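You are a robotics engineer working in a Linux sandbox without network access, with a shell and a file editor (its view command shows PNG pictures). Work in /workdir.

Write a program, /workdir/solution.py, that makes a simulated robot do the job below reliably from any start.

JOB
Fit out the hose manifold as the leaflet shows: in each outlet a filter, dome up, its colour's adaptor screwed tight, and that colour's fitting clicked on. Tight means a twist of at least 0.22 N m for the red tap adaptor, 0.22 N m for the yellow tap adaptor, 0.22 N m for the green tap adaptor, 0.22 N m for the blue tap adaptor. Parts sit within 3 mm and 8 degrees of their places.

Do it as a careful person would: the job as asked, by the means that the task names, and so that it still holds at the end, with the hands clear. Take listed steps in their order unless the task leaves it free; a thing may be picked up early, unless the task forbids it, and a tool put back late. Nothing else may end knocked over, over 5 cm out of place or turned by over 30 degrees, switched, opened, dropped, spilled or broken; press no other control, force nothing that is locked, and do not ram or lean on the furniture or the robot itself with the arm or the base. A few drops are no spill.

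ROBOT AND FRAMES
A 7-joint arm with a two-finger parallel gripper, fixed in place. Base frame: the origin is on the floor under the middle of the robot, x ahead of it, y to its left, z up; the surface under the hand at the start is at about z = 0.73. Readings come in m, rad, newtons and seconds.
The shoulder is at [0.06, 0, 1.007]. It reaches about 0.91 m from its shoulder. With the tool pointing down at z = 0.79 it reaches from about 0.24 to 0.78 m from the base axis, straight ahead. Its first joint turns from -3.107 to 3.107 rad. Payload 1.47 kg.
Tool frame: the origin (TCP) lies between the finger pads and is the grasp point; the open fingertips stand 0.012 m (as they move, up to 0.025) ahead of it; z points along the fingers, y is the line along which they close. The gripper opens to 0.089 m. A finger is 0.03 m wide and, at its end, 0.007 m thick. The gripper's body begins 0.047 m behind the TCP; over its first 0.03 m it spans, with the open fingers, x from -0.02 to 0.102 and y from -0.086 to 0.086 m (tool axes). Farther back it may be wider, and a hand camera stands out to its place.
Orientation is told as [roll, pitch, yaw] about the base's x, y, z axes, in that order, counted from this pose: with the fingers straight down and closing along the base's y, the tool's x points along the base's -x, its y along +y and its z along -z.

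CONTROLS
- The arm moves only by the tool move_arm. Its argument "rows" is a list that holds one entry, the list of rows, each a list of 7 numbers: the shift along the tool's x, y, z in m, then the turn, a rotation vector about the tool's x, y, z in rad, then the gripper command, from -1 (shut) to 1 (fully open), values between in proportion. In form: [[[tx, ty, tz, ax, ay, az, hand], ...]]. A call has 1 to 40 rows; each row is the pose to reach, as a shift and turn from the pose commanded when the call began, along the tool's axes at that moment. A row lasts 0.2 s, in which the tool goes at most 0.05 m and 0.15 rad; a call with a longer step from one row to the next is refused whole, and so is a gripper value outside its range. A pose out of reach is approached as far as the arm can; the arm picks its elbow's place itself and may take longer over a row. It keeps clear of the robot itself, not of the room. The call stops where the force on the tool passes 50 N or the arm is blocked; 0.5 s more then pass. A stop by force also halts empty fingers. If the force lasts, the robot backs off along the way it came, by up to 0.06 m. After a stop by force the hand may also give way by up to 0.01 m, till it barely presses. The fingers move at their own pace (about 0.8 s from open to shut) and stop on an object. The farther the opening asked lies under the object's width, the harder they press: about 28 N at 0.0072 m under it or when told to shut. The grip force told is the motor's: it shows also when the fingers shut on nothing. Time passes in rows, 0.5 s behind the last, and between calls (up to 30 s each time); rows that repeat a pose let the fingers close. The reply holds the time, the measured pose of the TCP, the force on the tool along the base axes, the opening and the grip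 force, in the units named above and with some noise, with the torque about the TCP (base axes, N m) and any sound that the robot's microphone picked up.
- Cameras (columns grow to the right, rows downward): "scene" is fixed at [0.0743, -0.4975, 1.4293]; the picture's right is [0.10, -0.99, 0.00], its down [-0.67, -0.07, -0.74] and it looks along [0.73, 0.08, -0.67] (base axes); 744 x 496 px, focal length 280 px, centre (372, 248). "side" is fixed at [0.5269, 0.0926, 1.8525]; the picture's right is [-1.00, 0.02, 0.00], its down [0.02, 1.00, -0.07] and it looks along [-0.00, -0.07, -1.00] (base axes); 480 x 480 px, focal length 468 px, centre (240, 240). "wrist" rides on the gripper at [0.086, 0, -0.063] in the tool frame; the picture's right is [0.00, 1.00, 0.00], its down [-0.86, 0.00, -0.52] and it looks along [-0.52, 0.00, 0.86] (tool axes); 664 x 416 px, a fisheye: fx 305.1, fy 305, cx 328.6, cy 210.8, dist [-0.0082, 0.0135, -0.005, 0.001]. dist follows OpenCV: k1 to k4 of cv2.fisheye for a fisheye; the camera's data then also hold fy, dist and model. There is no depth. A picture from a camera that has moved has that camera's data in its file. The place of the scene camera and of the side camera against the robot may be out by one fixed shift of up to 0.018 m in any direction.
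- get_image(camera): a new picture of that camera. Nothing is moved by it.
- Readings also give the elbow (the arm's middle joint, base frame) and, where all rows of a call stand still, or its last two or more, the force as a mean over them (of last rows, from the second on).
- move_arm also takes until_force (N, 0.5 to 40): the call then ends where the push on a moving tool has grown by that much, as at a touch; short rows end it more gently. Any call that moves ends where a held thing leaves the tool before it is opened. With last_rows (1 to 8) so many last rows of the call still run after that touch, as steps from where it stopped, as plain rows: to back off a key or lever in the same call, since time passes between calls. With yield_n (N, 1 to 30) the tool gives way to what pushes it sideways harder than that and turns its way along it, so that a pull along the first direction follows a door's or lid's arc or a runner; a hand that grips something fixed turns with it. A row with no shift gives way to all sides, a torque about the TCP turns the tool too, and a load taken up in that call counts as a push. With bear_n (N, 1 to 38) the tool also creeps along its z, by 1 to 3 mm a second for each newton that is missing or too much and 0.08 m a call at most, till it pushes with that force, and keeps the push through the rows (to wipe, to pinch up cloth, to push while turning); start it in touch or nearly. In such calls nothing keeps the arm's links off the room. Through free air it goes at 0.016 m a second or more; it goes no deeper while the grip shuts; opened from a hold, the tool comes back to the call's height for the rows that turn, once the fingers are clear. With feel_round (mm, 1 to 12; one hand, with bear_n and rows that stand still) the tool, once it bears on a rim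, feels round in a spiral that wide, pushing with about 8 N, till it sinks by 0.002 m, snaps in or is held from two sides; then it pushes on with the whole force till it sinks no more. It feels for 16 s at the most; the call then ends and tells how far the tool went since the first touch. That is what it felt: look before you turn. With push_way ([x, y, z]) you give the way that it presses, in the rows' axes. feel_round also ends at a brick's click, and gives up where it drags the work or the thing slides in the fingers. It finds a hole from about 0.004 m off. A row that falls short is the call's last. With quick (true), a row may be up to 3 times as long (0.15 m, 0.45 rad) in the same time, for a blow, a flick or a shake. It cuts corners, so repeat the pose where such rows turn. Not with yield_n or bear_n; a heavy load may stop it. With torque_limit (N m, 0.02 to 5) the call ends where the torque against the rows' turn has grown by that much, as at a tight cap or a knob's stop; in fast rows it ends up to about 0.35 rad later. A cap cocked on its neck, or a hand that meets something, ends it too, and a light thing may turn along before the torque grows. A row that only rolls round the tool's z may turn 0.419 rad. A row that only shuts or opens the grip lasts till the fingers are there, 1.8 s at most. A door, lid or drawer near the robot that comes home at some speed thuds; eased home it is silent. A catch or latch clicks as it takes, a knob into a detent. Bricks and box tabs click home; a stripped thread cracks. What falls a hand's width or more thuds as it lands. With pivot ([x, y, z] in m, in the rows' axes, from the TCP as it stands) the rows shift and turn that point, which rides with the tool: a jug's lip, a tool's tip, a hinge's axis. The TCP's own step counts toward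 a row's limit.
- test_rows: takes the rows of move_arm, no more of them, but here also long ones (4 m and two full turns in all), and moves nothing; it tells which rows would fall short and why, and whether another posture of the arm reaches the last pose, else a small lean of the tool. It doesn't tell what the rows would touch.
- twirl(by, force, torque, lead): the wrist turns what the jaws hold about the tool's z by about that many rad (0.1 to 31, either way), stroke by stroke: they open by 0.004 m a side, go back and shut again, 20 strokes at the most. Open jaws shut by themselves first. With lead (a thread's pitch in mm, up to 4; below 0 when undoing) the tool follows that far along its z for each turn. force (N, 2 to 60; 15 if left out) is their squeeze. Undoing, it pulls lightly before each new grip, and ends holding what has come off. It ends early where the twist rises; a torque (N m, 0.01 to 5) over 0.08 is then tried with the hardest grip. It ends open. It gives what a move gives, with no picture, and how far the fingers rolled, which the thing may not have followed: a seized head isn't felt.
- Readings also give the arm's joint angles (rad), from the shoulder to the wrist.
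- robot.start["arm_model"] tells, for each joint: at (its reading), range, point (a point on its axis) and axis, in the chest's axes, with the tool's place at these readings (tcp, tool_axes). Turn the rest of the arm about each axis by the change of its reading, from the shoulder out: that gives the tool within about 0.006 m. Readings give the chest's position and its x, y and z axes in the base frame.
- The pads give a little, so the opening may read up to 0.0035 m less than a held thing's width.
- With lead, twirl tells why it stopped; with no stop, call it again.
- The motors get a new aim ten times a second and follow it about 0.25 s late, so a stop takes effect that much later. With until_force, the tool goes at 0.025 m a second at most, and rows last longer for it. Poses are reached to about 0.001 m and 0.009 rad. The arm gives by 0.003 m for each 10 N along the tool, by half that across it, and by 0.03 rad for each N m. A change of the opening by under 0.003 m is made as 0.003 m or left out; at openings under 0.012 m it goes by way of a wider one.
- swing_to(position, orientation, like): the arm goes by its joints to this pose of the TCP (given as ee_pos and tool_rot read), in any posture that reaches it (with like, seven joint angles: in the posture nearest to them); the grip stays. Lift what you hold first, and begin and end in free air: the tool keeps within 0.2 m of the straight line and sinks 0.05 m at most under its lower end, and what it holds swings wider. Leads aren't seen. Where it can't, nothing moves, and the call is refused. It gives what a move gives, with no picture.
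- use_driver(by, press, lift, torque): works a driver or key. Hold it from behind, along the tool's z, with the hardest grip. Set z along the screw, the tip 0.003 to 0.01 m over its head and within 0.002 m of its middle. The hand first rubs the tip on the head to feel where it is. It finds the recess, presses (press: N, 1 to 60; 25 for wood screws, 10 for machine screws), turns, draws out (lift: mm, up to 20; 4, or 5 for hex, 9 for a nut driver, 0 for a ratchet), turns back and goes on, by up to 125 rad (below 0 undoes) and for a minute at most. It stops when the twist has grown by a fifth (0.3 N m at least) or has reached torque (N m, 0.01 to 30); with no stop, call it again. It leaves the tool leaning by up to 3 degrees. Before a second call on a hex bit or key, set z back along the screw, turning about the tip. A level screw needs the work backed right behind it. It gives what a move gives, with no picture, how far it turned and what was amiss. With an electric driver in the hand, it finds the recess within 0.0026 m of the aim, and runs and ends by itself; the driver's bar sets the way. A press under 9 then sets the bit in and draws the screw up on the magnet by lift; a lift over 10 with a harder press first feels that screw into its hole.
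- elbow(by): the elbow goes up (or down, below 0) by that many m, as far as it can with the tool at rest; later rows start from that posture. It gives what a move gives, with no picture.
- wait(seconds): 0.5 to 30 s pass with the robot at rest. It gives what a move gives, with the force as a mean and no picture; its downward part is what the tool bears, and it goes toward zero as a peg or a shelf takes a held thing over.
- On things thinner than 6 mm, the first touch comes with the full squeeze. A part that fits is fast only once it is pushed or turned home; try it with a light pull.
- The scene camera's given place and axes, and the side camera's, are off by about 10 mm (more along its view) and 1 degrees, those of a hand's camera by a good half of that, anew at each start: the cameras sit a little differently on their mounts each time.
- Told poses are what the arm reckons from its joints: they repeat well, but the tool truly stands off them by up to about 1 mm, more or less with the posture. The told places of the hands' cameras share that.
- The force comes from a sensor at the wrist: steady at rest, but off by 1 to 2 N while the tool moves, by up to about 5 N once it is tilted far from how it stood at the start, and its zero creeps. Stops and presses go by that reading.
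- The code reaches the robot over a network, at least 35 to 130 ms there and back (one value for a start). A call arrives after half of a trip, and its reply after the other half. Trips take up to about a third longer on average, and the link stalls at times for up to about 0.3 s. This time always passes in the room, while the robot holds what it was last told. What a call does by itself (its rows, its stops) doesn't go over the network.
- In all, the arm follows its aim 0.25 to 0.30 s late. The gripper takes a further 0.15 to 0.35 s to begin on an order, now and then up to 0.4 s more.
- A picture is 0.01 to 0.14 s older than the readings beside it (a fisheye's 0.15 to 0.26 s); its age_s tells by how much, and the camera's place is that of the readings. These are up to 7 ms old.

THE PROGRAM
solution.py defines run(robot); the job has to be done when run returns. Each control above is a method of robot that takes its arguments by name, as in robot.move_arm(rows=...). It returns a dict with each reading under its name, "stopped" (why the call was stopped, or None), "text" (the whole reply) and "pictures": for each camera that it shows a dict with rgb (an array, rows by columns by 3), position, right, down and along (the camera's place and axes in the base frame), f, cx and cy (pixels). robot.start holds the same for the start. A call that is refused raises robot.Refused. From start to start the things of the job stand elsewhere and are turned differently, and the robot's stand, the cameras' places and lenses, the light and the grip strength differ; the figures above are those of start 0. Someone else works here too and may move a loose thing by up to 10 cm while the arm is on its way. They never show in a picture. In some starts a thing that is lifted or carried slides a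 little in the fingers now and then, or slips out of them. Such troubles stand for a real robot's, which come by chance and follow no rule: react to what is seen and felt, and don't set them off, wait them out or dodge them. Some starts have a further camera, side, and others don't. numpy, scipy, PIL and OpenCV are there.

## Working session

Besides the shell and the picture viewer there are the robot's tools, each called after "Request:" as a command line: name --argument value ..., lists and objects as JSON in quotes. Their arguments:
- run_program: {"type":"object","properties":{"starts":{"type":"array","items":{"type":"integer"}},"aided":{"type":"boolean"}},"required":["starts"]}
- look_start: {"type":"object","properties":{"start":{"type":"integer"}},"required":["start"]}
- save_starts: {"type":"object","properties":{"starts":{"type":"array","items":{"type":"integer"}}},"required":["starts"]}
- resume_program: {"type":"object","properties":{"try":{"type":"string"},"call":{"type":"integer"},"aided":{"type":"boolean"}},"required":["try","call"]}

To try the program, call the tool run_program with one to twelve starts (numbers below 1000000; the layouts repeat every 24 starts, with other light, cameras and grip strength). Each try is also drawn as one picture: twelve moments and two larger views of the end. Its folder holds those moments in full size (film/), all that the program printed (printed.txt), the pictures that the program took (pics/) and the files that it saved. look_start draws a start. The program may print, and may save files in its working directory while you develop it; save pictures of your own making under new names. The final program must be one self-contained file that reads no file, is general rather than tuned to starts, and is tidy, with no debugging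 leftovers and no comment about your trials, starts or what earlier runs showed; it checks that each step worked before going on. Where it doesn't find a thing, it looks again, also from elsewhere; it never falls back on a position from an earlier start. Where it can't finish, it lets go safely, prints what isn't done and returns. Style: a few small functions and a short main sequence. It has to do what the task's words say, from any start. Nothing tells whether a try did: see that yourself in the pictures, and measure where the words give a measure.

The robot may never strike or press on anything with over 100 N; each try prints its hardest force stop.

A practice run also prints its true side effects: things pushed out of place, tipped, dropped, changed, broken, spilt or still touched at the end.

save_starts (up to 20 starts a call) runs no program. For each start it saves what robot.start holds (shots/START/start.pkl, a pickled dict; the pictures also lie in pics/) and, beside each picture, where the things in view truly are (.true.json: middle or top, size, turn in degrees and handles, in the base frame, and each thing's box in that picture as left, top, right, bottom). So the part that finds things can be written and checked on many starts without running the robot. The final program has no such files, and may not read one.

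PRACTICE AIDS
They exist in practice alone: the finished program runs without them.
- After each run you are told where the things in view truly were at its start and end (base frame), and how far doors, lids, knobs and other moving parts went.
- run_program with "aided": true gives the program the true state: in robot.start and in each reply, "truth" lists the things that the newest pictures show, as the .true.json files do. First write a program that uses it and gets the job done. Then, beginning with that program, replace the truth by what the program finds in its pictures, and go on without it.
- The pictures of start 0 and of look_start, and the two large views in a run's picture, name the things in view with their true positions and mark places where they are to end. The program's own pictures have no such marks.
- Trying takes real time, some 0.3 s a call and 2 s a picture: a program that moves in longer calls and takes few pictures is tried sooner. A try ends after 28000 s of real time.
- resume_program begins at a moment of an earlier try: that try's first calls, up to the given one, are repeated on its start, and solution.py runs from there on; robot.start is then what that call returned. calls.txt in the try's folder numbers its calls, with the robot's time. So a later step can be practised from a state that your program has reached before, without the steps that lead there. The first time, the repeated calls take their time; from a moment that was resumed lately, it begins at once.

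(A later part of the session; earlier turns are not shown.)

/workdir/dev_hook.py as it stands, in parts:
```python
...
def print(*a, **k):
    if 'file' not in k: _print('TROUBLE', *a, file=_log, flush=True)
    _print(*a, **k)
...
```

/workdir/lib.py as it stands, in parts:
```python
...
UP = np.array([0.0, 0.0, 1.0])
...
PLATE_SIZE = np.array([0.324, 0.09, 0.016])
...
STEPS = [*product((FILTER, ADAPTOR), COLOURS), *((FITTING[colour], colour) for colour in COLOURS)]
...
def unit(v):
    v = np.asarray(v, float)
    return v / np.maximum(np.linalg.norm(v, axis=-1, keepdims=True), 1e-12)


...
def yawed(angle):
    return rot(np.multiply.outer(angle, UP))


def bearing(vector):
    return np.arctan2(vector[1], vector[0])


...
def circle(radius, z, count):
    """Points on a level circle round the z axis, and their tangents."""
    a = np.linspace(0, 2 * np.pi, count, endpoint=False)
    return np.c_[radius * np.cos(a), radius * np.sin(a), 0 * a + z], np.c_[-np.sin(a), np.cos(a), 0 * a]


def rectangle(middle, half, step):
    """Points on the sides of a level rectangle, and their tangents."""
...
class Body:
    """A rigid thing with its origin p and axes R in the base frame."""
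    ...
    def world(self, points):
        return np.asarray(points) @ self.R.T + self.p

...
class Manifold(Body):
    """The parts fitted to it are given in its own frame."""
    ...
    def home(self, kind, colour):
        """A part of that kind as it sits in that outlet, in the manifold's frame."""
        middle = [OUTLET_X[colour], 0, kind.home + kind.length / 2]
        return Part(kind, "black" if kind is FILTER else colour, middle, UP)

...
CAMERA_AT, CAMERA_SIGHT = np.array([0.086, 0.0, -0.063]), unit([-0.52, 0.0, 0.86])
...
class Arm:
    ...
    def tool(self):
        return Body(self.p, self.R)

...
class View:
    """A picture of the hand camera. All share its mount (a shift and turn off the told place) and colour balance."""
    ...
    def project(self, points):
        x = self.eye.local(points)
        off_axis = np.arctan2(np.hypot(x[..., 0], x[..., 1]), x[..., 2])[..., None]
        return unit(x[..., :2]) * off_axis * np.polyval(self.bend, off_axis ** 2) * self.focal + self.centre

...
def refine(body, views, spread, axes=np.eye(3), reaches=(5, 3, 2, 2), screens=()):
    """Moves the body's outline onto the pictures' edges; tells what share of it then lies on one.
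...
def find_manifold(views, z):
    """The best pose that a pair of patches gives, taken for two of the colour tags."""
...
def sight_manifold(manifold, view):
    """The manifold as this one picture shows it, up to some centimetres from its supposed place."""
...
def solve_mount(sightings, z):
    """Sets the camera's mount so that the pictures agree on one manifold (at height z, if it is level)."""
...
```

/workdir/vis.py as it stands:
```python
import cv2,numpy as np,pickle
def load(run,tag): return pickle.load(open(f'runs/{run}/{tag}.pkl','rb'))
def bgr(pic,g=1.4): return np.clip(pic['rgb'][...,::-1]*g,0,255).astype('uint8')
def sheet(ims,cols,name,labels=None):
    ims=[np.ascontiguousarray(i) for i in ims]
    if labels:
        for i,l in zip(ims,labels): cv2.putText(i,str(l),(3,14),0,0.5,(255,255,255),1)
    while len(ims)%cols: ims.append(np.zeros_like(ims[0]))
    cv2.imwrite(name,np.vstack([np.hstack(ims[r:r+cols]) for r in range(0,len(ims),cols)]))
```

Request:
run_program --starts '[4800,4801,4802,4803,4804,4805,4806,4807,4808,4809,4810,4811]'

```text
start 4800: the program ran to its end; ended at 1937 s after 879 calls; force stops 0; side effects: none; picture: runs/033_start4800/film.png
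truly, at the start (base frame, m): hose manifold middle [0.583, 0.274, 0.771], turned 96.0 degrees; filter washer middle [0.748, 0.1, 0.749], turned 78.0 degrees; filter washer middle [0.714, -0.26, 0.749], turned 167.0 degrees; filter washer middle [0.472, 0.029, 0.749], turned -48.0 degrees; filter washer middle [0.475, -0.149, 0.749], turned -144.0 degrees; red tap adaptor middle [0.536, -0.259, 0.76], turned -165.0 degrees; red hose coupler middle [0.713, -0.051, 0.758], turned -164.0 degrees; yellow tap adaptor middle [0.639, -0.008, 0.76], turned 117.0 degrees; yellow drip reducer middle [0.683, -0.421, 0.758], turned -157.0 degrees; green tap adaptor middle [0.707, -0.211, 0.76], turned 174.0 degrees; green end stop middle [0.682, 0.351, 0.758], turned 119.0 degrees; blue tap adaptor middle [0.748, -0.106, 0.76], turned 119.0 degrees; blue hose coupler middle [0.743, -0.371, 0.758], turned -144.0 degrees; hose manifold board middle [0.619, -0.034, 0.736], turned -89.0 degrees
truly, at the end (base frame, m): hose manifold middle [0.581, 0.219, 0.771], turned 98.0 degrees; filter washer middle [0.577, 0.256, 0.795], turned 34.0 degrees; filter washer middle [0.567, 0.325, 0.795], turned -138.0 degrees; filter washer middle [0.595, 0.117, 0.795], turned -47.0 degrees; filter washer middle [0.586, 0.186, 0.795], turned -116.0 degrees; red tap adaptor middle [0.595, 0.117, 0.814], turned -87.0 degrees; red hose coupler middle [0.595, 0.117, 0.842], turned -160.0 degrees; yellow tap adaptor middle [0.586, 0.186, 0.814], turned -89.0 degrees; yellow drip reducer middle [0.586, 0.186, 0.843], turned -164.0 degrees; green tap adaptor middle [0.576, 0.256, 0.814], turned 100.0 degrees; green end stop middle [0.576, 0.256, 0.833], turned 101.0 degrees; blue tap adaptor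 middle [0.567, 0.325, 0.814], turned -149.0 degrees; blue hose coupler middle [0.567, 0.325, 0.842], turned -170.0 degrees; hose manifold board middle [0.619, -0.034, 0.736], turned -89.0 degrees
adaptor of the blue outlet: a move was stopped: stopped in row 20: the held thing left the tool; the commanded pose is now the measured one
reducer of the yellow outlet: a move was stopped: stopped in row 5: the held thing left the tool; the commanded pose is now the measured one
All four outlets are fitted out.

start 4801: the program ran to its end; ended at 1857 s after 871 calls; force stops 0; side effects: none; picture: runs/033_start4801/film.png
truly, at the start (base frame, m): hose manifold middle [0.503, 0.014, 0.771], turned 116.0 degrees; filter washer middle [0.813, 0.313, 0.737], turned 167.0 degrees; filter washer middle [0.548, -0.193, 0.749], turned 26.0 degrees; filter washer middle [0.767, -0.122, 0.749], turned -55.0 degrees; filter washer middle [0.72, 0.116, 0.749], turned -170.0 degrees; red tap adaptor middle [0.637, -0.277, 0.76], turned -102.0 degrees; red hose coupler middle [0.662, 0.199, 0.758], turned -96.0 degrees; yellow tap adaptor middle [0.555, 0.263, 0.76], turned -93.0 degrees; yellow drip reducer middle [0.781, -0.308, 0.758], turned 118.0 degrees; green tap adaptor middle [0.572, -0.256, 0.76], turned -93.0 degrees; green end stop middle [0.636, 0.356, 0.758], turned 14.0 degrees; blue tap adaptor middle [0.717, 0.013, 0.76], turned 157.0 degrees; blue hose coupler middle [0.714, -0.198, 0.758], turned 123.0 degrees
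truly, at the end (base frame, m): hose manifold middle [0.542, 0.017, 0.771], turned 103.0 degrees; filter washer middle [0.534, 0.054, 0.795], turned -178.0 degrees; filter washer middle [0.565, -0.083, 0.795], turned 24.0 degrees; filter washer middle [0.519, 0.122, 0.795], turned -88.0 degrees; filter washer middle [0.549, -0.015, 0.795], turned -166.0 degrees; red tap adaptor middle [0.564, -0.084, 0.814], turned -97.0 degrees; red hose coupler middle [0.564, -0.084, 0.842], turned 115.0 degrees; yellow tap adaptor middle [0.549, -0.015, 0.814], turned -156.0 degrees; yellow drip reducer middle [0.549, -0.015, 0.843], turned 102.0 degrees; green tap adaptor middle [0.534, 0.053, 0.814], turned -89.0 degrees; green end stop middle [0.534, 0.053, 0.833], turned -2.0 degrees; blue tap adaptor middle [0.518, 0.121, 0.814], turned 94.0 degrees; blue hose coupler middle [0.518, 0.121, 0.842], turned -71.0 degrees; hose manifold board middle [0.638, 0.035, 0.736], turned -90.0 degrees
filter of the green outlet: the fingers stopped at 0.0092 instead of 0.0142
All four outlets are fitted out.

start 4802: the program ran to its end; ended at 1780 s after 805 calls; force stops 0; side effects: none; picture: runs/033_start4802/film.png
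truly, at the start (base frame, m): hose manifold middle [0.47, 0.038, 0.771], turned -8.0 degrees; filter washer middle [0.778, 0.314, 0.749], turned -73.0 degrees; filter washer middle [0.654, 0.395, 0.749], turned -3.0 degrees; filter washer middle [0.743, -0.149, 0.749], turned -52.0 degrees; filter washer middle [0.673, 0.204, 0.749], turned -12.0 degrees; red tap adaptor middle [0.61, -0.067, 0.76], turned 157.0 degrees; red hose coupler middle [0.594, 0.376, 0.758], turned 101.0 degrees; yellow tap adaptor middle [0.542, 0.243, 0.76], turned -152.0 degrees; yellow drip reducer middle [0.595, -0.217, 0.758], turned 178.0 degrees; green tap adaptor middle [0.748, -0.224, 0.76], turned 125.0 degrees; green end stop middle [0.583, 0.32, 0.758], turned 77.0 degrees; blue tap adaptor middle [0.709, 0.089, 0.76], turned 112.0 degrees; blue hose coupler middle [0.723, -0.065, 0.758], turned 148.0 degrees; hose manifold board middle [0.615, 0.065, 0.736], turned -94.0 degrees
truly, at the end (base frame, m): hose manifold middle [0.53, 0.015, 0.771], turned 61.0 degrees; filter washer middle [0.582, 0.109, 0.795], turned -109.0 degrees; filter washer middle [0.547, 0.048, 0.795], turned -63.0 degrees; filter washer middle [0.514, -0.014, 0.795], turned -68.0 degrees; filter washer middle [0.48, -0.075, 0.795], turned -61.0 degrees; red tap adaptor middle [0.481, -0.075, 0.814], turned 23.0 degrees; red hose coupler middle [0.481, -0.075, 0.842], turned -128.0 degrees; yellow tap adaptor middle [0.514, -0.014, 0.814], turned 132.0 degrees; yellow drip reducer middle [0.514, -0.014, 0.843], turned -112.0 degrees; green tap adaptor middle [0.548, 0.048, 0.814], turned -173.0 degrees; green end stop middle [0.548, 0.048, 0.833], turned 20.0 degrees; blue tap adaptor middle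 [0.581, 0.109, 0.814], turned 149.0 degrees; blue hose coupler middle [0.581, 0.109, 0.842], turned -118.0 degrees; hose manifold board middle [0.615, 0.065, 0.736], turned -94.0 degrees
All four outlets are fitted out.

start 4803: the program ran to its end; ended at 1939 s after 910 calls; force stops 0; side effects: none; picture: runs/033_start4803/film.png
truly, at the start (base frame, m): hose manifold middle [0.466, 0.047, 0.771], turned 94.0 degrees; filter washer middle [0.717, 0.145, 0.749], turned 121.0 degrees; filter washer middle [0.63, 0.03, 0.749], turned 120.0 degrees; filter washer middle [0.579, -0.334, 0.749], turned 150.0 degrees; filter washer middle [0.621, -0.074, 0.749], turned -93.0 degrees; red tap adaptor middle [0.733, -0.058, 0.76], turned -160.0 degrees; red hose coupler middle [0.611, 0.32, 0.758], turned 83.0 degrees; yellow tap adaptor middle [0.58, 0.261, 0.76], turned 129.0 degrees; yellow drip reducer middle [0.498, -0.189, 0.758], turned -151.0 degrees; green tap adaptor middle [0.762, -0.361, 0.76], turned -139.0 degrees; green end stop middle [0.767, 0.018, 0.758], turned 149.0 degrees; blue tap adaptor middle [0.718, 0.086, 0.76], turned -153.0 degrees; blue hose coupler middle [0.676, 0.015, 0.758], turned -178.0 degrees; hose manifold board middle [0.622, 0.001, 0.736], turned -92.0 degrees
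truly, at the end (base frame, m): hose manifold middle [0.502, 0.048, 0.771], turned 86.0 degrees; filter washer middle [0.506, 0.085, 0.795], turned 74.0 degrees; filter washer middle [0.501, 0.015, 0.795], turned 116.0 degrees; filter washer middle [0.509, 0.155, 0.795], turned 52.0 degrees; filter washer middle [0.496, -0.055, 0.795], turned -84.0 degrees; red tap adaptor middle [0.496, -0.055, 0.814], turned -106.0 degrees; red hose coupler middle [0.496, -0.055, 0.842], turned 83.0 degrees; yellow tap adaptor middle [0.5, 0.015, 0.814], turned -113.0 degrees; yellow drip reducer middle [0.5, 0.015, 0.843], turned -91.0 degrees; green tap adaptor middle [0.505, 0.085, 0.814], turned -42.0 degrees; green end stop middle [0.505, 0.085, 0.833], turned 114.0 degrees; blue tap adaptor middle [0.509, 0.155, 0.814], turned 82.0 degrees; blue hose coupler middle [0.509, 0.155, 0.842], turned -108.0 degrees; hose manifold board middle [0.622, 0.001, 0.736], turned -92.0 degrees
filter of the green outlet: a move was stopped: the held thing left the tool; the commanded pose is now the measured one
filter of the blue outlet: the filter is not at its place
All four outlets are fitted out.

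start 4804: the program ran to its end; ended at 2119 s after 965 calls; force stops 0; side effects: none; picture: runs/033_start4804/film.png
truly, at the start (base frame, m): hose manifold middle [0.486, 0.046, 0.771], turned 128.0 degrees; filter washer middle [0.662, 0.195, 0.749], turned -85.0 degrees; filter washer middle [0.542, -0.18, 0.749], turned 107.0 degrees; filter washer middle [0.602, -0.16, 0.749], turned 109.0 degrees; filter washer middle [0.688, -0.297, 0.749], turned -152.0 degrees; red tap adaptor middle [0.767, -0.092, 0.76], turned -132.0 degrees; red hose coupler middle [0.755, 0.3, 0.758], turned 152.0 degrees; yellow tap adaptor middle [0.733, 0.025, 0.76], turned -119.0 degrees; yellow drip reducer middle [0.628, -0.31, 0.758], turned -168.0 degrees; green tap adaptor middle [0.635, -0.229, 0.76], turned -138.0 degrees; green end stop middle [0.752, 0.193, 0.758], turned -48.0 degrees; blue tap adaptor middle [0.56, 0.28, 0.76], turned -152.0 degrees; blue hose coupler middle [0.661, -0.047, 0.758], turned 57.0 degrees
truly, at the end (base frame, m): hose manifold middle [0.533, 0.046, 0.771], turned 101.0 degrees; filter washer middle [0.539, 0.014, 0.795], turned -90.0 degrees; filter washer middle [0.513, 0.152, 0.795], turned 156.0 degrees; filter washer middle [0.552, -0.054, 0.795], turned 135.0 degrees; filter washer middle [0.525, 0.083, 0.795], turned -114.0 degrees; red tap adaptor middle [0.552, -0.055, 0.814], turned 65.0 degrees; red hose coupler middle [0.552, -0.055, 0.842], turned 60.0 degrees; yellow tap adaptor middle [0.539, 0.014, 0.814], turned 102.0 degrees; yellow drip reducer middle [0.539, 0.014, 0.843], turned -98.0 degrees; green tap adaptor middle [0.526, 0.082, 0.814], turned 88.0 degrees; green end stop middle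 [0.526, 0.082, 0.833], turned -39.0 degrees; blue tap adaptor middle [0.512, 0.151, 0.814], turned -112.0 degrees; blue hose coupler middle [0.512, 0.151, 0.842], turned 95.0 degrees; hose manifold board middle [0.635, 0.056, 0.736], turned -91.0 degrees
filter of the red outlet: the fingers stopped at 0.0084 instead of 0.0142
adaptor of the yellow outlet: a move was stopped: stopped in row 4: the held thing left the tool; the commanded pose is now the measured one
coupler of the red outlet: a move was stopped: the held thing left the tool; the commanded pose is now the measured one
All four outlets are fitted out.

start 4805: the program ran to its end; ended at 1963 s after 806 calls; force stops 0; side effects: none; picture: runs/033_start4805/film.png
truly, at the start (base frame, m): hose manifold middle [0.468, -0.016, 0.77], turned -33.0 degrees; filter washer middle [0.727, 0.11, 0.749], turned -159.0 degrees; filter washer middle [0.685, -0.302, 0.749], turned -32.0 degrees; filter washer middle [0.726, 0.191, 0.749], turned -77.0 degrees; filter washer middle [0.74, 0.056, 0.749], turned 179.0 degrees; red tap adaptor middle [0.541, -0.223, 0.76], turned 174.0 degrees; red hose coupler middle [0.684, 0.336, 0.758], turned -140.0 degrees; yellow tap adaptor middle [0.622, 0.272, 0.76], turned 163.0 degrees; yellow drip reducer middle [0.726, -0.388, 0.758], turned -1.0 degrees; green tap adaptor middle [0.678, -0.005, 0.76], turned -160.0 degrees; green end stop middle [0.568, 0.247, 0.758], turned -66.0 degrees; blue tap adaptor middle [0.734, -0.06, 0.76], turned 92.0 degrees; blue hose coupler middle [0.596, -0.301, 0.758], turned -156.0 degrees; hose manifold board middle [0.638, -0.015, 0.736], turned -90.0 degrees
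truly, at the end (base frame, m): hose manifold middle [0.549, 0.005, 0.771], turned -68.0 degrees; filter washer middle [0.51, 0.101, 0.795], turned -147.0 degrees; filter washer middle [0.562, -0.03, 0.795], turned -169.0 degrees; filter washer middle [0.589, -0.094, 0.795], turned 109.0 degrees; filter washer middle [0.537, 0.036, 0.795], turned 3.0 degrees; red tap adaptor middle [0.51, 0.101, 0.814], turned 169.0 degrees; red hose coupler middle [0.51, 0.101, 0.842], turned 96.0 degrees; yellow tap adaptor middle [0.536, 0.036, 0.814], turned 69.0 degrees; yellow drip reducer middle [0.536, 0.036, 0.843], turned -75.0 degrees; green tap adaptor middle [0.563, -0.029, 0.814], turned -75.0 degrees; green end stop middle [0.563, -0.029, 0.833], turned 113.0 degrees; blue tap adaptor middle [0.589, -0.094, 0.814], turned 89.0 degrees; blue hose coupler middle [0.589, -0.094, 0.842], turned -49.0 degrees; hose manifold board middle [0.638, -0.015, 0.736], turned -90.0 degrees
coupler of the blue outlet: the blue coupler was lost
All four outlets are fitted out.

start 4806: the program ran to its end; ended at 1899 s after 819 calls; force stops 0; side effects: none; picture: runs/033_start4806/film.png
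truly, at the start (base frame, m): hose manifold middle [0.482, 0.197, 0.771], turned -124.0 degrees; filter washer middle [0.714, 0.257, 0.749], turned -146.0 degrees; filter washer middle [0.565, 0.512, 0.749], turned 6.0 degrees; filter washer middle [0.641, -0.121, 0.749], turned -122.0 degrees; filter washer middle [0.709, -0.089, 0.749], turned -113.0 degrees; red tap adaptor middle [0.808, -0.199, 0.748], turned 148.0 degrees; red hose coupler middle [0.558, 0.443, 0.758], turned 156.0 degrees; yellow tap adaptor middle [0.703, 0.318, 0.76], turned -152.0 degrees; yellow drip reducer middle [0.679, 0.047, 0.758], turned 173.0 degrees; green tap adaptor middle [0.727, -0.027, 0.76], turned -159.0 degrees; green end stop middle [0.723, 0.548, 0.758], turned -30.0 degrees; blue tap adaptor middle [0.685, 0.167, 0.76], turned 169.0 degrees; blue hose coupler middle [0.538, -0.028, 0.758], turned 40.0 degrees; hose manifold board middle [0.592, 0.2, 0.736], turned -90.0 degrees
truly, at the end (base frame, m): hose manifold middle [0.516, 0.196, 0.771], turned -118.0 degrees; filter washer middle [0.499, 0.164, 0.795], turned -16.0 degrees; filter washer middle [0.466, 0.101, 0.795], turned 132.0 degrees; filter washer middle [0.565, 0.288, 0.795], turned 41.0 degrees; filter washer middle [0.532, 0.226, 0.795], turned 50.0 degrees; red tap adaptor middle [0.564, 0.288, 0.814], turned -159.0 degrees; red hose coupler middle [0.564, 0.288, 0.842], turned -16.0 degrees; yellow tap adaptor middle [0.532, 0.226, 0.814], turned 32.0 degrees; yellow drip reducer middle [0.532, 0.226, 0.843], turned 50.0 degrees; green tap adaptor middle [0.499, 0.164, 0.814], turned 15.0 degrees; green end stop middle [0.499, 0.164, 0.833], turned 82.0 degrees; blue tap adaptor middle [0.467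, 0.102, 0.814], turned 44.0 degrees; blue hose coupler middle [0.467, 0.102, 0.842], turned 99.0 degrees; hose manifold board middle [0.592, 0.2, 0.736], turned -90.0 degrees
All four outlets are fitted out.

start 4807: the program ran to its end; ended at 2332 s after 1071 calls; force stops 0; side effects: none; picture: runs/033_start4807/film.png
truly, at the start (base frame, m): hose manifold middle [0.523, 0.262, 0.771], turned -105.0 degrees; filter washer middle [0.74, 0.141, 0.749], turned 47.0 degrees; filter washer middle [0.665, 0.402, 0.749], turned 61.0 degrees; filter washer middle [0.568, -0.169, 0.749], turned 101.0 degrees; filter washer middle [0.504, 0.035, 0.749], turned 151.0 degrees; red tap adaptor middle [0.705, -0.064, 0.76], turned -118.0 degrees; red hose coupler middle [0.721, 0.461, 0.758], turned 117.0 degrees; yellow tap adaptor middle [0.615, 0.059, 0.76], turned 78.0 degrees; yellow drip reducer middle [0.558, 0.04, 0.758], turned -141.0 degrees; green tap adaptor middle [0.699, -0.193, 0.76], turned 101.0 degrees; green end stop middle [0.658, 0.256, 0.758], turned 114.0 degrees; blue tap adaptor middle [0.729, 0.196, 0.76], turned 114.0 degrees; blue hose coupler middle [0.501, -0.076, 0.758], turned -177.0 degrees
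truly, at the end (base frame, m): hose manifold middle [0.524, 0.262, 0.771], turned -105.0 degrees; filter washer middle [0.514, 0.226, 0.795], turned -161.0 degrees; filter washer middle [0.496, 0.158, 0.795], turned -140.0 degrees; filter washer middle [0.533, 0.294, 0.795], turned -72.0 degrees; filter washer middle [0.551, 0.361, 0.795], turned -50.0 degrees; red tap adaptor middle [0.55, 0.361, 0.814], turned -124.0 degrees; red hose coupler middle [0.55, 0.361, 0.842], turned -67.0 degrees; yellow tap adaptor middle [0.532, 0.294, 0.814], turned -159.0 degrees; yellow drip reducer middle [0.532, 0.294, 0.843], turned -86.0 degrees; green tap adaptor middle [0.514, 0.226, 0.814], turned -126.0 degrees; green end stop middle [0.514, 0.226, 0.833], turned -102.0 degrees; blue tap adaptor middle [0.496, 0.158, 0.814], turned 77.0 degrees; blue hose coupler middle [0.496, 0.158, 0.842], turned -122.0 degrees; hose manifold board middle [0.614, 0.119, 0.736], turned -93.0 degrees
filter of the blue outlet: the filter has moved
filter of the blue outlet: the hand met something on its way down to the filter
filter of the blue outlet: the hand met something on its way down to the filter
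filter of the blue outlet: the hand met something on its way down to the filter
filter of the blue outlet: the hand met something on its way down to the filter
filter of the blue outlet: the hand met something on its way down to the filter
filter of the blue outlet: the hand met something on its way down to the filter
filter of the blue outlet: the hand met something on its way down to the filter
All four outlets are fitted out.

start 4808: the program ran to its end; ended at 1794 s after 788 calls; force stops 0; side effects: none; picture: runs/033_start4808/film.png
truly, at the start (base frame, m): hose manifold middle [0.503, 0.197, 0.771], turned -92.0 degrees; filter washer middle [0.516, 0.482, 0.749], turned 18.0 degrees; filter washer middle [0.571, 0.105, 0.749], turned 77.0 degrees; filter washer middle [0.497, 0.395, 0.749], turned -8.0 degrees; filter washer middle [0.687, 0.053, 0.749], turned 26.0 degrees; red tap adaptor middle [0.521, -0.026, 0.76], turned -143.0 degrees; red hose coupler middle [0.645, 0.241, 0.758], turned 162.0 degrees; yellow tap adaptor middle [0.701, 0.209, 0.76], turned -158.0 degrees; yellow drip reducer middle [0.697, -0.15, 0.758], turned 141.0 degrees; green tap adaptor middle [0.491, -0.089, 0.76], turned -109.0 degrees; green end stop middle [0.645, 0.446, 0.758], turned 14.0 degrees; blue tap adaptor middle [0.73, 0.446, 0.76], turned 129.0 degrees; blue hose coupler middle [0.696, 0.127, 0.758], turned 41.0 degrees
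truly, at the end (base frame, m): hose manifold middle [0.492, 0.201, 0.771], turned -89.0 degrees; filter washer middle [0.494, 0.094, 0.795], turned 158.0 degrees; filter washer middle [0.489, 0.304, 0.795], turned -113.0 degrees; filter washer middle [0.491, 0.234, 0.795], turned 102.0 degrees; filter washer middle [0.492, 0.164, 0.795], turned -158.0 degrees; red tap adaptor middle [0.49, 0.304, 0.814], turned -104.0 degrees; red hose coupler middle [0.49, 0.304, 0.842], turned -128.0 degrees; yellow tap adaptor middle [0.491, 0.234, 0.814], turned 44.0 degrees; yellow drip reducer middle [0.491, 0.234, 0.843], turned 92.0 degrees; green tap adaptor middle [0.492, 0.164, 0.814], turned 122.0 degrees; green end stop middle [0.492, 0.164, 0.833], turned 168.0 degrees; blue tap adaptor middle [0.493, 0.094, 0.814], turned -103.0 degrees; blue hose coupler middle [0.493, 0.094, 0.842], turned -64.0 degrees; hose manifold board middle [0.573, 0.193, 0.736], turned -92.0 degrees
coupler of the red outlet: the manifold has moved
All four outlets are fitted out.

start 4809: the program ran to its end; ended at 1866 s after 824 calls; force stops 0; side effects: none; picture: runs/033_start4809/film.png
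truly, at the start (base frame, m): hose manifold middle [0.477, -0.01, 0.771], turned 62.0 degrees; filter washer middle [0.684, 0.049, 0.749], turned -76.0 degrees; filter washer middle [0.602, -0.253, 0.749], turned -96.0 degrees; filter washer middle [0.65, -0.053, 0.749], turned 92.0 degrees; filter washer middle [0.59, -0.421, 0.749], turned 26.0 degrees; red tap adaptor middle [0.549, -0.263, 0.76], turned 103.0 degrees; red hose coupler middle [0.76, 0.294, 0.758], turned 129.0 degrees; yellow tap adaptor middle [0.756, 0.196, 0.76], turned -165.0 degrees; yellow drip reducer middle [0.736, -0.396, 0.758], turned -94.0 degrees; green tap adaptor middle [0.722, -0.011, 0.76], turned 149.0 degrees; green end stop middle [0.701, 0.103, 0.758], turned -81.0 degrees; blue tap adaptor middle [0.701, -0.131, 0.76], turned -100.0 degrees; blue hose coupler middle [0.707, -0.227, 0.758], turned -74.0 degrees; hose manifold board middle [0.604, -0.073, 0.736], turned -93.0 degrees
truly, at the end (base frame, m): hose manifold middle [0.507, -0.014, 0.771], turned 74.0 degrees; filter washer middle [0.499, -0.046, 0.795], turned -95.0 degrees; filter washer middle [0.537, 0.089, 0.795], turned -95.0 degrees; filter washer middle [0.479, -0.113, 0.795], turned 83.0 degrees; filter washer middle [0.518, 0.022, 0.795], turned 41.0 degrees; red tap adaptor middle [0.478, -0.113, 0.814], turned -145.0 degrees; red hose coupler middle [0.478, -0.113, 0.842], turned 93.0 degrees; yellow tap adaptor middle [0.498, -0.045, 0.814], turned 67.0 degrees; yellow drip reducer middle [0.498, -0.045, 0.843], turned 55.0 degrees; green tap adaptor middle [0.517, 0.022, 0.814], turned -127.0 degrees; green end stop middle [0.517, 0.022, 0.833], turned -106.0 degrees; blue tap adaptor middle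 [0.536, 0.089, 0.814], turned 169.0 degrees; blue hose coupler middle [0.536, 0.089, 0.842], turned 39.0 degrees; hose manifold board middle [0.604, -0.073, 0.736], turned -93.0 degrees
filter of the red outlet: the fingers stopped at 0.0094 instead of 0.0142
adaptor of the blue outlet: a move was stopped: stopped in row 13: the held thing left the tool; the commanded pose is now the measured one
All four outlets are fitted out.

start 4810: the program ran to its end; ended at 2220 s after 1048 calls; force stops 0; side effects: none; picture: runs/033_start4810/film.png
truly, at the start (base frame, m): hose manifold middle [0.558, 0.032, 0.771], turned -92.0 degrees; filter washer middle [0.642, 0.381, 0.749], turned 157.0 degrees; filter washer middle [0.477, 0.117, 0.749], turned -106.0 degrees; filter washer middle [0.559, 0.236, 0.749], turned 65.0 degrees; filter washer middle [0.603, -0.287, 0.749], turned 124.0 degrees; red tap adaptor middle [0.654, -0.036, 0.76], turned -108.0 degrees; red hose coupler middle [0.714, 0.32, 0.758], turned 149.0 degrees; yellow tap adaptor middle [0.644, 0.287, 0.76], turned 113.0 degrees; yellow drip reducer middle [0.778, -0.342, 0.758], turned 147.0 degrees; green tap adaptor middle [0.767, 0.147, 0.76], turned 132.0 degrees; green end stop middle [0.665, 0.151, 0.758], turned 108.0 degrees; blue tap adaptor middle [0.655, 0.024, 0.76], turned -130.0 degrees; blue hose coupler middle [0.645, -0.119, 0.758], turned -68.0 degrees; hose manifold board middle [0.628, 0.028, 0.736], turned -92.0 degrees
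truly, at the end (base frame, m): hose manifold middle [0.557, 0.032, 0.771], turned -92.0 degrees; filter washer middle [0.556, -0.004, 0.795], turned 122.0 degrees; filter washer middle [0.56, 0.136, 0.795], turned 55.0 degrees; filter washer middle [0.559, 0.066, 0.795], turned 9.0 degrees; filter washer middle [0.554, -0.075, 0.795], turned 143.0 degrees; red tap adaptor middle [0.56, 0.135, 0.814], turned 138.0 degrees; red hose coupler middle [0.56, 0.135, 0.842], turned -77.0 degrees; yellow tap adaptor middle [0.558, 0.065, 0.814], turned -72.0 degrees; yellow drip reducer middle [0.558, 0.065, 0.843], turned -74.0 degrees; green tap adaptor middle [0.556, -0.005, 0.814], turned -117.0 degrees; green end stop middle [0.556, -0.005, 0.833], turned 93.0 degrees; blue tap adaptor middle [0.554, -0.075, 0.814], turned -110.0 degrees; blue hose coupler middle [0.554, -0.075, 0.842], turned 111.0 degrees; hose manifold board middle [0.628, 0.028, 0.736], turned -92.0 degrees
filter of the green outlet: the fingers stopped at 0.0076 instead of 0.0142
adaptor of the yellow outlet: a move was stopped: the held thing left the tool; the commanded pose is now the measured one
adaptor of the yellow outlet: the yellow adaptor has shifted in the fingers
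reducer of the yellow outlet: a move was stopped: the held thing left the tool; the commanded pose is now the measured one
All four outlets are fitted out.

start 4811: the program ran to its end; ended at 2188 s after 1014 calls; force stops 0; side effects: none; picture: runs/033_start4811/film.png
truly, at the start (base frame, m): hose manifold middle [0.473, -0.102, 0.771], turned -26.0 degrees; filter washer middle [0.715, 0.062, 0.749], turned -112.0 degrees; filter washer middle [0.686, 0.258, 0.749], turned -149.0 degrees; filter washer middle [0.646, -0.416, 0.749], turned 52.0 degrees; filter washer middle [0.809, -0.319, 0.737], turned 56.0 degrees; red tap adaptor middle [0.676, -0.155, 0.76], turned 116.0 degrees; red hose coupler middle [0.716, 0.2, 0.758], turned 83.0 degrees; yellow tap adaptor middle [0.568, 0.161, 0.76], turned 95.0 degrees; yellow drip reducer middle [0.756, -0.121, 0.758], turned -177.0 degrees; green tap adaptor middle [0.581, -0.371, 0.76], turned 140.0 degrees; green end stop middle [0.618, 0.266, 0.758], turned -145.0 degrees; blue tap adaptor middle [0.746, -0.022, 0.76], turned 104.0 degrees; blue hose coupler middle [0.554, -0.286, 0.758], turned 96.0 degrees
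truly, at the end (base frame, m): hose manifold middle [0.505, -0.042, 0.771], turned -80.0 degrees; filter washer middle [0.486, 0.06, 0.795], turned -108.0 degrees; filter washer middle [0.499, -0.009, 0.795], turned -158.0 degrees; filter washer middle [0.512, -0.078, 0.795], turned -95.0 degrees; filter washer middle [0.525, -0.146, 0.795], turned -137.0 degrees; red tap adaptor middle [0.486, 0.06, 0.814], turned 105.0 degrees; red hose coupler middle [0.486, 0.06, 0.842], turned -94.0 degrees; yellow tap adaptor middle [0.499, -0.009, 0.814], turned -66.0 degrees; yellow drip reducer middle [0.499, -0.009, 0.843], turned 122.0 degrees; green tap adaptor middle [0.512, -0.078, 0.814], turned -48.0 degrees; green end stop middle [0.512, -0.078, 0.833], turned 23.0 degrees; blue tap adaptor middle [0.524, -0.147, 0.814], turned -72.0 degrees; blue hose coupler middle [0.524, -0.147, 0.842], turned 156.0 degrees; hose manifold board middle [0.631, -0.069, 0.736], turned -89.0 degrees
filter of the blue outlet: a move was stopped: stopped in row 5: the held thing left the tool; the commanded pose is now the measured one
adaptor of the green outlet: a move was stopped: stopped in row 5: the held thing left the tool; the commanded pose is now the measured one
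coupler of the blue outlet: the blue coupler would not go into its place
All four outlets are fitted out.
```

```bash
cd /workdir
ls runs/033_start4807 | head; ls runs/033_start4807/pics | wc -l; ls runs/033_start4807/pics | head -4; head -5 runs/033_start4807/calls.txt | cut -c1-200; grep -n -i "touch\|stopped" runs/033_start4807/calls.txt | head -30 | cut -c1-200
```

```text
calls.txt
film
film.png
pics
printed.txt
solution.py
376
000_scene.json
000_scene.png
000_side.json
000_side.png
1 4.3 s swing_to
2 5.4 s wait
3 5.5 s get_image
4 7.7 s swing_to
5 8.8 s wait
```

```bash
cd /workdir && ls runs/033_start4807/pics | grep png | sed -n '1,8p;44,80p' | tr '\n' ' '; python3 - <<'E'
import cv2,glob,numpy as np,json
fs=sorted(glob.glob('runs/033_start4807/pics/*wrist.png'))
print(len(fs))
ims=[]
for f in fs[38:62]:
    im=cv2.resize(cv2.imread(f),None,fx=.5,fy=.5,interpolation=cv2.INTER_AREA); cv2.putText(im,f.split('/')[-1][:4],(5,20),0,.6,(255,0,255),2); ims.append(im)
cv2.imwrite('v/s.png',np.vstack([np.hstack(ims[i:i+4]) for i in range(0,24,4)]))
E
```

```text
000_scene.png 000_side.png 000_wrist.png 004_wrist.png 007_wrist.png 011_wrist.png 014_wrist.png 018_wrist.png 135_wrist.png 138_wrist.png 143_wrist.png 151_wrist.png 165_wrist.png 169_wrist.png 172_wrist.png 175_wrist.png 180_wrist.png 186_wrist.png 190_wrist.png 193_wrist.png 196_wrist.png 199_wrist.png 204_wrist.png 213_wrist.png 216_wrist.png 220_wrist.png 223_wrist.png 226_wrist.png 231_wrist.png 239_wrist.png 243_wrist.png 246_wrist.png 249_wrist.png 252_wrist.png 257_wrist.png 265_wrist.png 269_wrist.png 272_wrist.png 275_wrist.png 278_wrist.png 283_wrist.png 291_wrist.png 294_wrist.png 298_wrist.png 301_wrist.png 186
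```

View /workdir/v/s.png

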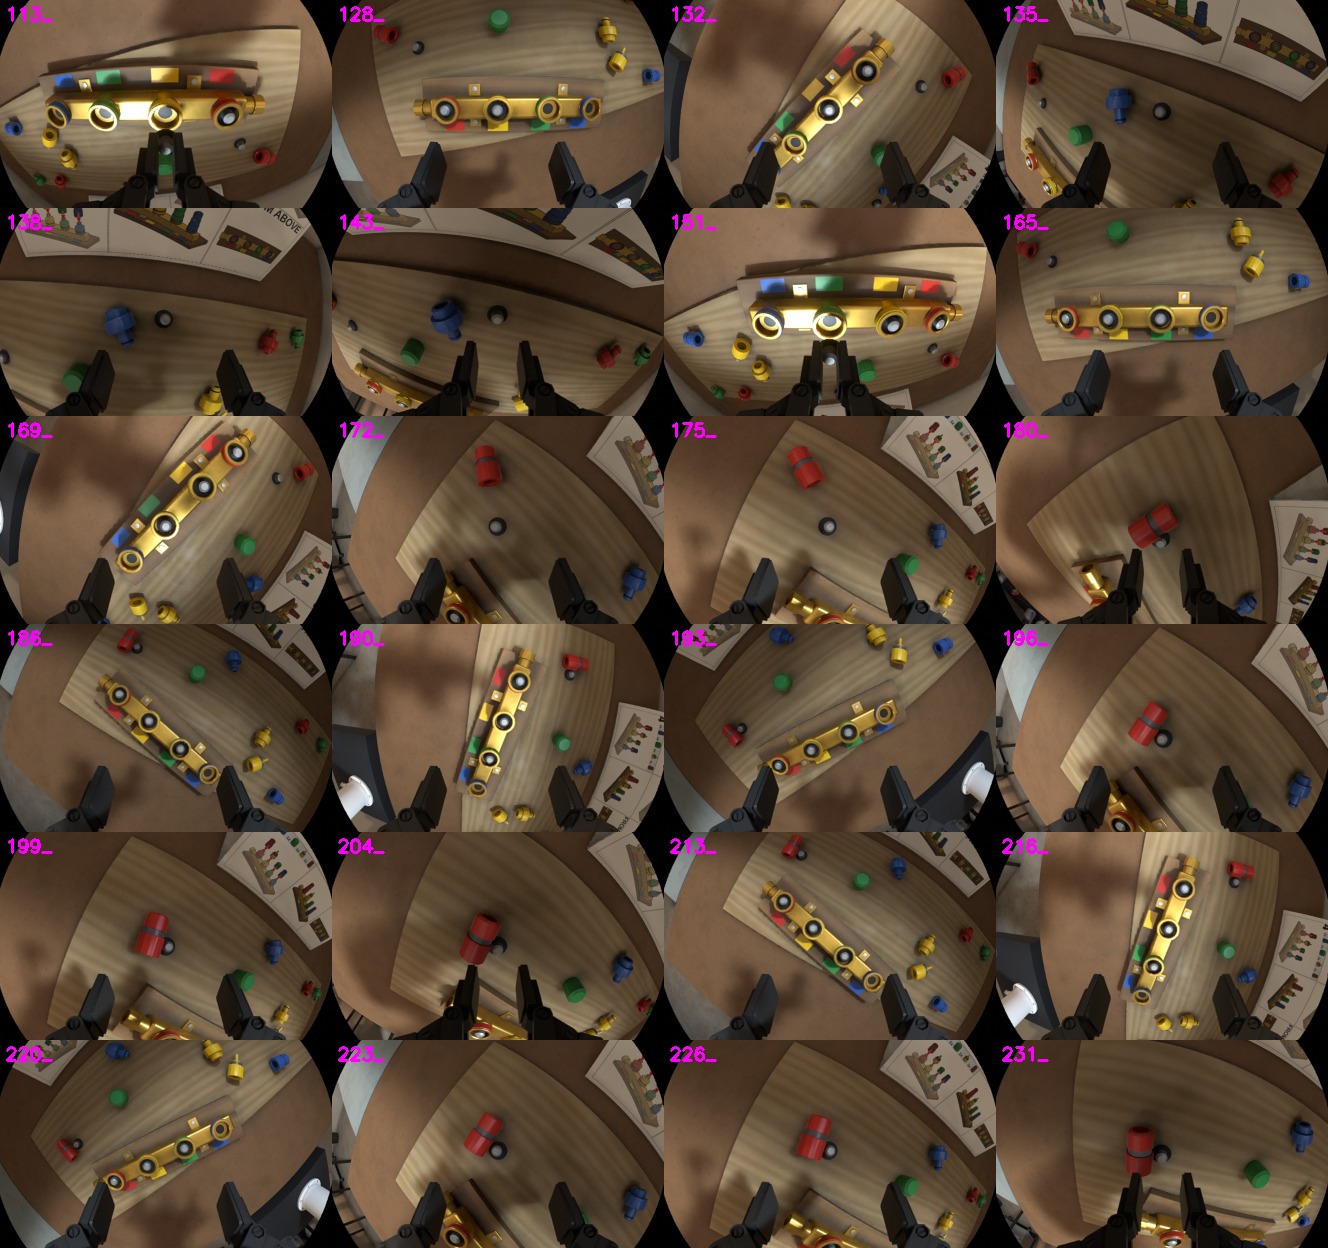

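```bash
cd /workdir && grep -n twirl runs/033_start4808/calls.txt | tail -2; python3 - <<'E'
import cv2,glob,numpy as np,json
fs=sorted(glob.glob('runs/033_start4808/pics/*wrist.png'))
last=[int(l.split()[0]) for l in open('runs/033_start4808/calls.txt') if 'twirl' in l][-1]
k=[i for i,f in enumerate(fs) if int(f.split('/')[-1][:3])>last][0]
ims=[]
for f in fs[k-1:k+15]:
    im=cv2.resize(cv2.imread(f),None,fx=.5,fy=.5,interpolation=cv2.INTER_AREA); cv2.putText(im,f.split('/')[-1][:4],(5,20),0,.6,(255,0,255),2); ims.append(im)
cv2.imwrite('v/s.png',np.vstack([np.hstack(ims[i:i+4]) for i in range(0,16,4)]))
E
```

```text
396:396 1076.7 s twirl
397:397 1089.4 s twirl
```

View /workdir/v/s.png

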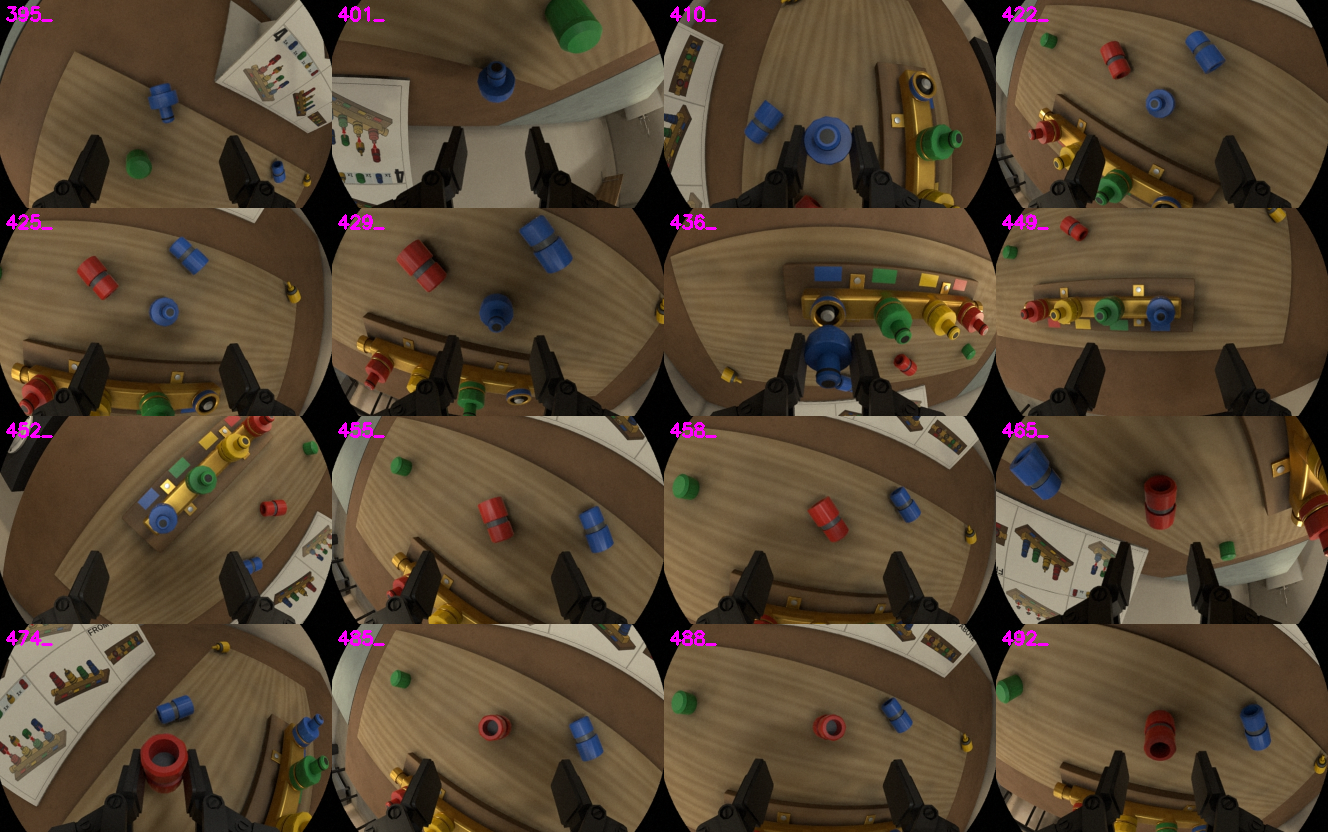

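```bash
cd /workdir && cat > rp.py <<'E'
from dev import *
def pics(run):
    out={}; mount=np.zeros(6); bal=np.ones(3,'float32')
    C=np.c_[[0,1,0],unit([-0.86,0,-0.52]),CAMERA_SIGHT]
    for f in sorted(glob.glob(f'runs/{run}/pics/*wrist.json')):
        d=json.load(open(f)); d=d.get('camera',d) if isinstance(d.get('camera'),dict) else d
        d['rgb']=cv2.imread(f[:-4]+'png')[...,::-1].copy()
        R=np.c_[d['right'],d['down'],d['along']]@C.T
        out[int(f.split('/')[-1][:-11])]=View(d,mount,bal,Body(d['position']-R@CAMERA_AT,R),0.089)
    return out
E
cat > t30.py <<'E'
from rp import *
V=pics('033_start4808'); ks=list(V); print(ks[:14])
m=find_manifold([V[k] for k in ks[1:3]],0.742)
s=[(V[k],x) for k in ks[3:10] for x in [sight_manifold(m,V[k])] if x]
m,mis=solve_mount(s,0.742); print(m.p,np.degrees(bearing(m.R[:,0])),mis)
m.fitted=[m.home(k,c) for k,c in STEPS[:8]]
for k in [k for k in ks if 440<k<520]:
    best=[]
    for dp,dy in (([0,0,0],0),([-.011,.004,0],3)):
        x=Manifold(m.p+dp,yawed(np.radians(dy))@m.R,m.fitted); r=refine(x,[V[k]],[.002,.002,.0005,.002,.002,.01],reaches=(3,2,2)); best.append((round(r,2),(1000*(x.p-m.p)).round(1)))
    print(k,best,'tool',V[k].tool.p,V[k].tool.axis)
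E
python3 t30.py; sed -n 405,445p runs/033_start4808/calls.txt | tr '\n' ';'
```

```text
[0, 3, 7, 11, 14, 18, 21, 25, 28, 32, 36, 39, 43, 46]
[0.5027 0.1955 0.742 ] -92.20125911418364 0.1624940078322197
449 [(np.float64(0.79), array([-1.9, -0.6,  0.2])), (np.float64(0.24), array([-10.6,   2.5,  -0. ]))] tool [0.4752 0.0914 0.9127] [ 0.3412 -0.0127 -0.94  ]
452 [(np.float64(0.78), array([-1.8, -0.6,  0.1])), (np.float64(0.3), array([-10. ,   4.2,   0. ]))] tool [0.5124 0.0737 0.9132] [-0.2302  0.256  -0.9388]
455 [(0.0, array([0., 0., 0.])), (0.0, array([-11.,   4.,   0.]))] tool [0.6222 0.2038 0.8481] [ 0.3338  0.4191 -0.8442]
458 [(0.0, array([0., 0., 0.])), (0.0, array([-11.,   4.,   0.]))] tool [0.6029 0.2553 0.8478] [ 0.5257 -0.097  -0.8451]
465 [(0.0, array([0., 0., 0.])), (0.0, array([-11.,   4.,   0.]))] tool [0.6342 0.2288 0.834 ] [ 0.3142  0.3561 -0.8801]
474 [(np.float64(0.6), array([-1.2, -0.3,  0.1])), (np.float64(0.42), array([-11.6,   3.7,   0.1]))] tool [0.6443 0.2476 0.8312] [ 0.4525 -0.7846 -0.424 ]
485 [(0.0, array([0., 0., 0.])), (0.0, array([-11.,   4.,   0.]))] tool [0.6298 0.196  0.857 ] [ 0.3383  0.4161 -0.8441]
488 [(0.0, array([0., 0., 0.])), (0.0, array([-11.,   4.,   0.]))] tool [0.6105 0.2481 0.8575] [ 0.5258 -0.1065 -0.8439]
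492 [(0.0, array([0., 0., 0.])), (0.0, array([-11.,   4.,   0.]))] tool [0.6532 0.2341 0.833 ] [-0.001  -0.0026 -1.    ]
502 [(np.float64(0.2), array([ 0.7,  0.9, -0. ])), (np.float64(0.79), array([-10.7,   3.6,   0.4]))] tool [0.5043 0.3001 0.8918] [-0.0001  0.0011 -1.    ]
505 [(np.float64(0.24), array([ 0.5,  1.1, -0. ])), (np.float64(0.76), array([-10.8,   3.7,   0.4]))] tool [0.5041 0.3001 0.8929] [-0.      0.0015 -1.    ]
510 [(np.float64(0.34), array([-0.3,  0.2, -0. ])), (np.float64(0.65), array([-10.9,   3.2,   0. ]))] tool [0.612  0.3133 0.8329] [ 0.0004  0.0005 -1.    ]
519 [(np.float64(0.32), array([ 0.3,  1.3, -0. ])), (np.float64(0.76), array([-10.9,   3.8,   0.1]))] tool [0.4706 0.1835 0.9465] [ 0.4471  0.1739 -0.8774]
405 1100.9 s wait;406 1101.0 s get_image;407 1103.8 s swing_to;408 1104.9 s wait;409 1105.0 s get_image;410 1107.9 s swing_to;411 1109.0 s wait;412 1109.0 s get_image;413 1116.8 s swing_to;414 1119.2 s swing_to;415 1120.1 s swing_to;416 1121.9 s move_arm;417 1123.0 s wait;418 1123.0 s get_image;419 1124.0 s move_arm;420 1126.2 s move_arm;421 1127.7 s move_arm;422 1129.4 s move_arm;423 1130.9 s swing_to;424 1133.5 s swing_to;425 1134.9 s swing_to;426 1136.0 s wait;427 1136.0 s get_image;428 1140.8 s move_arm;429 1143.6 s move_arm;430 1146.3 s move_arm;431 1148.0 s move_arm;432 1149.6 s move_arm;433 1151.2 s move_arm;434 1152.4 s swing_to;435 1156.7 s swing_to;436 1157.7 s swing_to;437 1158.7 s wait;438 1158.8 s get_image;439 1161.7 s swing_to;440 1162.8 s wait;441 1162.8 s get_image;442 1171.1 s swing_to;443 1172.7 s move_arm;444 1173.8 s wait;445 1173.8 s get_image;
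```

```bash
cd /workdir && cat >> t30.py <<'E'
ims=[]
for k in (455,485,488,492):
    v=V[k]; im=cv2.resize(np.clip(v.rgb[...,::-1]*1.8,0,255).astype('uint8'),None,fx=2,fy=2,interpolation=cv2.INTER_CUBIC)
    for (dp,dy),c in ((([-.0018,-.0006,0],0),(0,255,0)),(([-.011,.0037,0],3),(255,0,255))):
        x=Manifold(m.p+dp,yawed(np.radians(dy))@m.R); P=x.world(rectangle(UP*.016,PLATE_SIZE/2,.004)[0])
        for u in v.project(P): cv2.circle(im,tuple(np.round(u*2).astype(int)),1,c,-1)
    ims.append(im[520:,200:900]); cv2.putText(ims[-1],str(k),(5,20),0,.6,(255,255,255),2)
cv2.imwrite('v/s.png',np.vstack([np.hstack(ims[:2]),np.hstack(ims[2:])]))
E
python3 t30.py >/dev/null; sed -n 445,460p runs/033_start4808/calls.txt | tr '\n' ';'
```

```text
445 1173.8 s get_image;446 1175.0 s move_arm;447 1177.4 s move_arm;448 1179.0 s move_arm;449 1180.4 s move_arm;450 1181.5 s swing_to;451 1185.1 s swing_to;452 1186.0 s swing_to;453 1187.1 s wait;454 1187.1 s get_image;455 1192.2 s move_arm;456 1193.2 s wait;457 1193.3 s get_image;458 1198.3 s swing_to;459 1199.5 s swing_to;460 1200.5 s swing_to;
```

View /workdir/v/s.png

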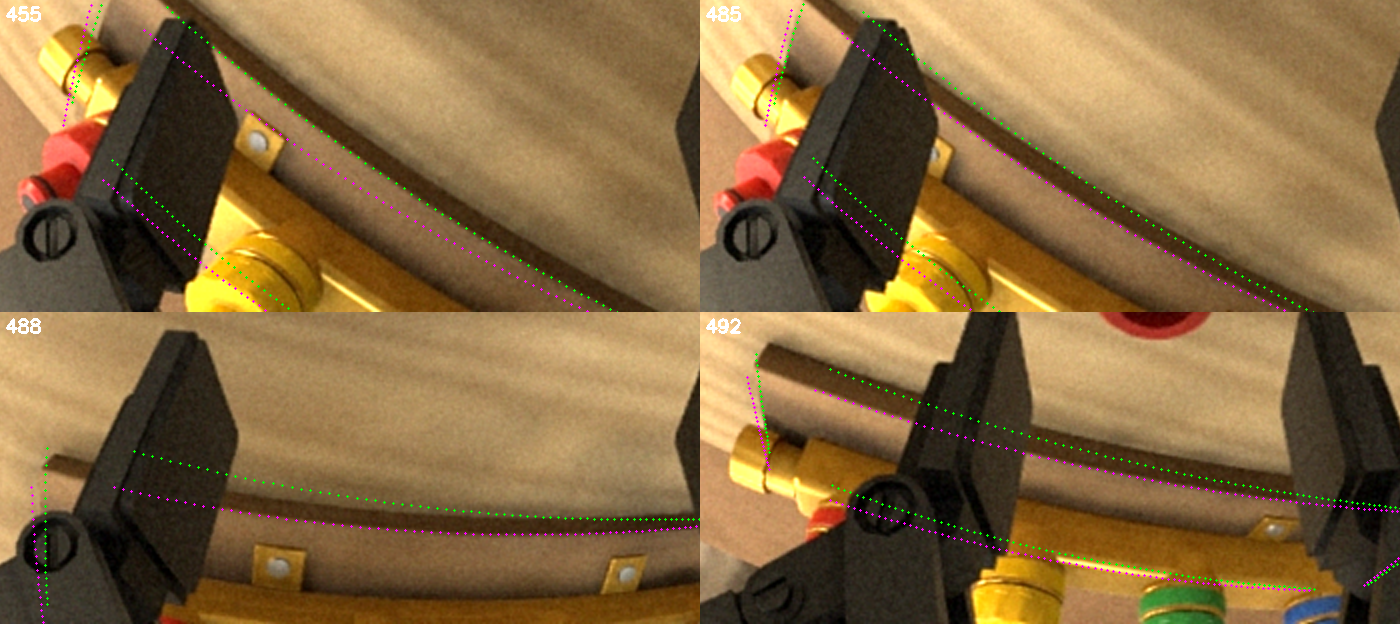

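```bash
cd /workdir && cat > solution.py <<'E'
def run(robot):
    print(robot.start["ee_pos"], robot.start["gripper_width"], robot.start["joint angles"])
    robot.get_image(camera="scene")
E
```

```text
(no output)
```

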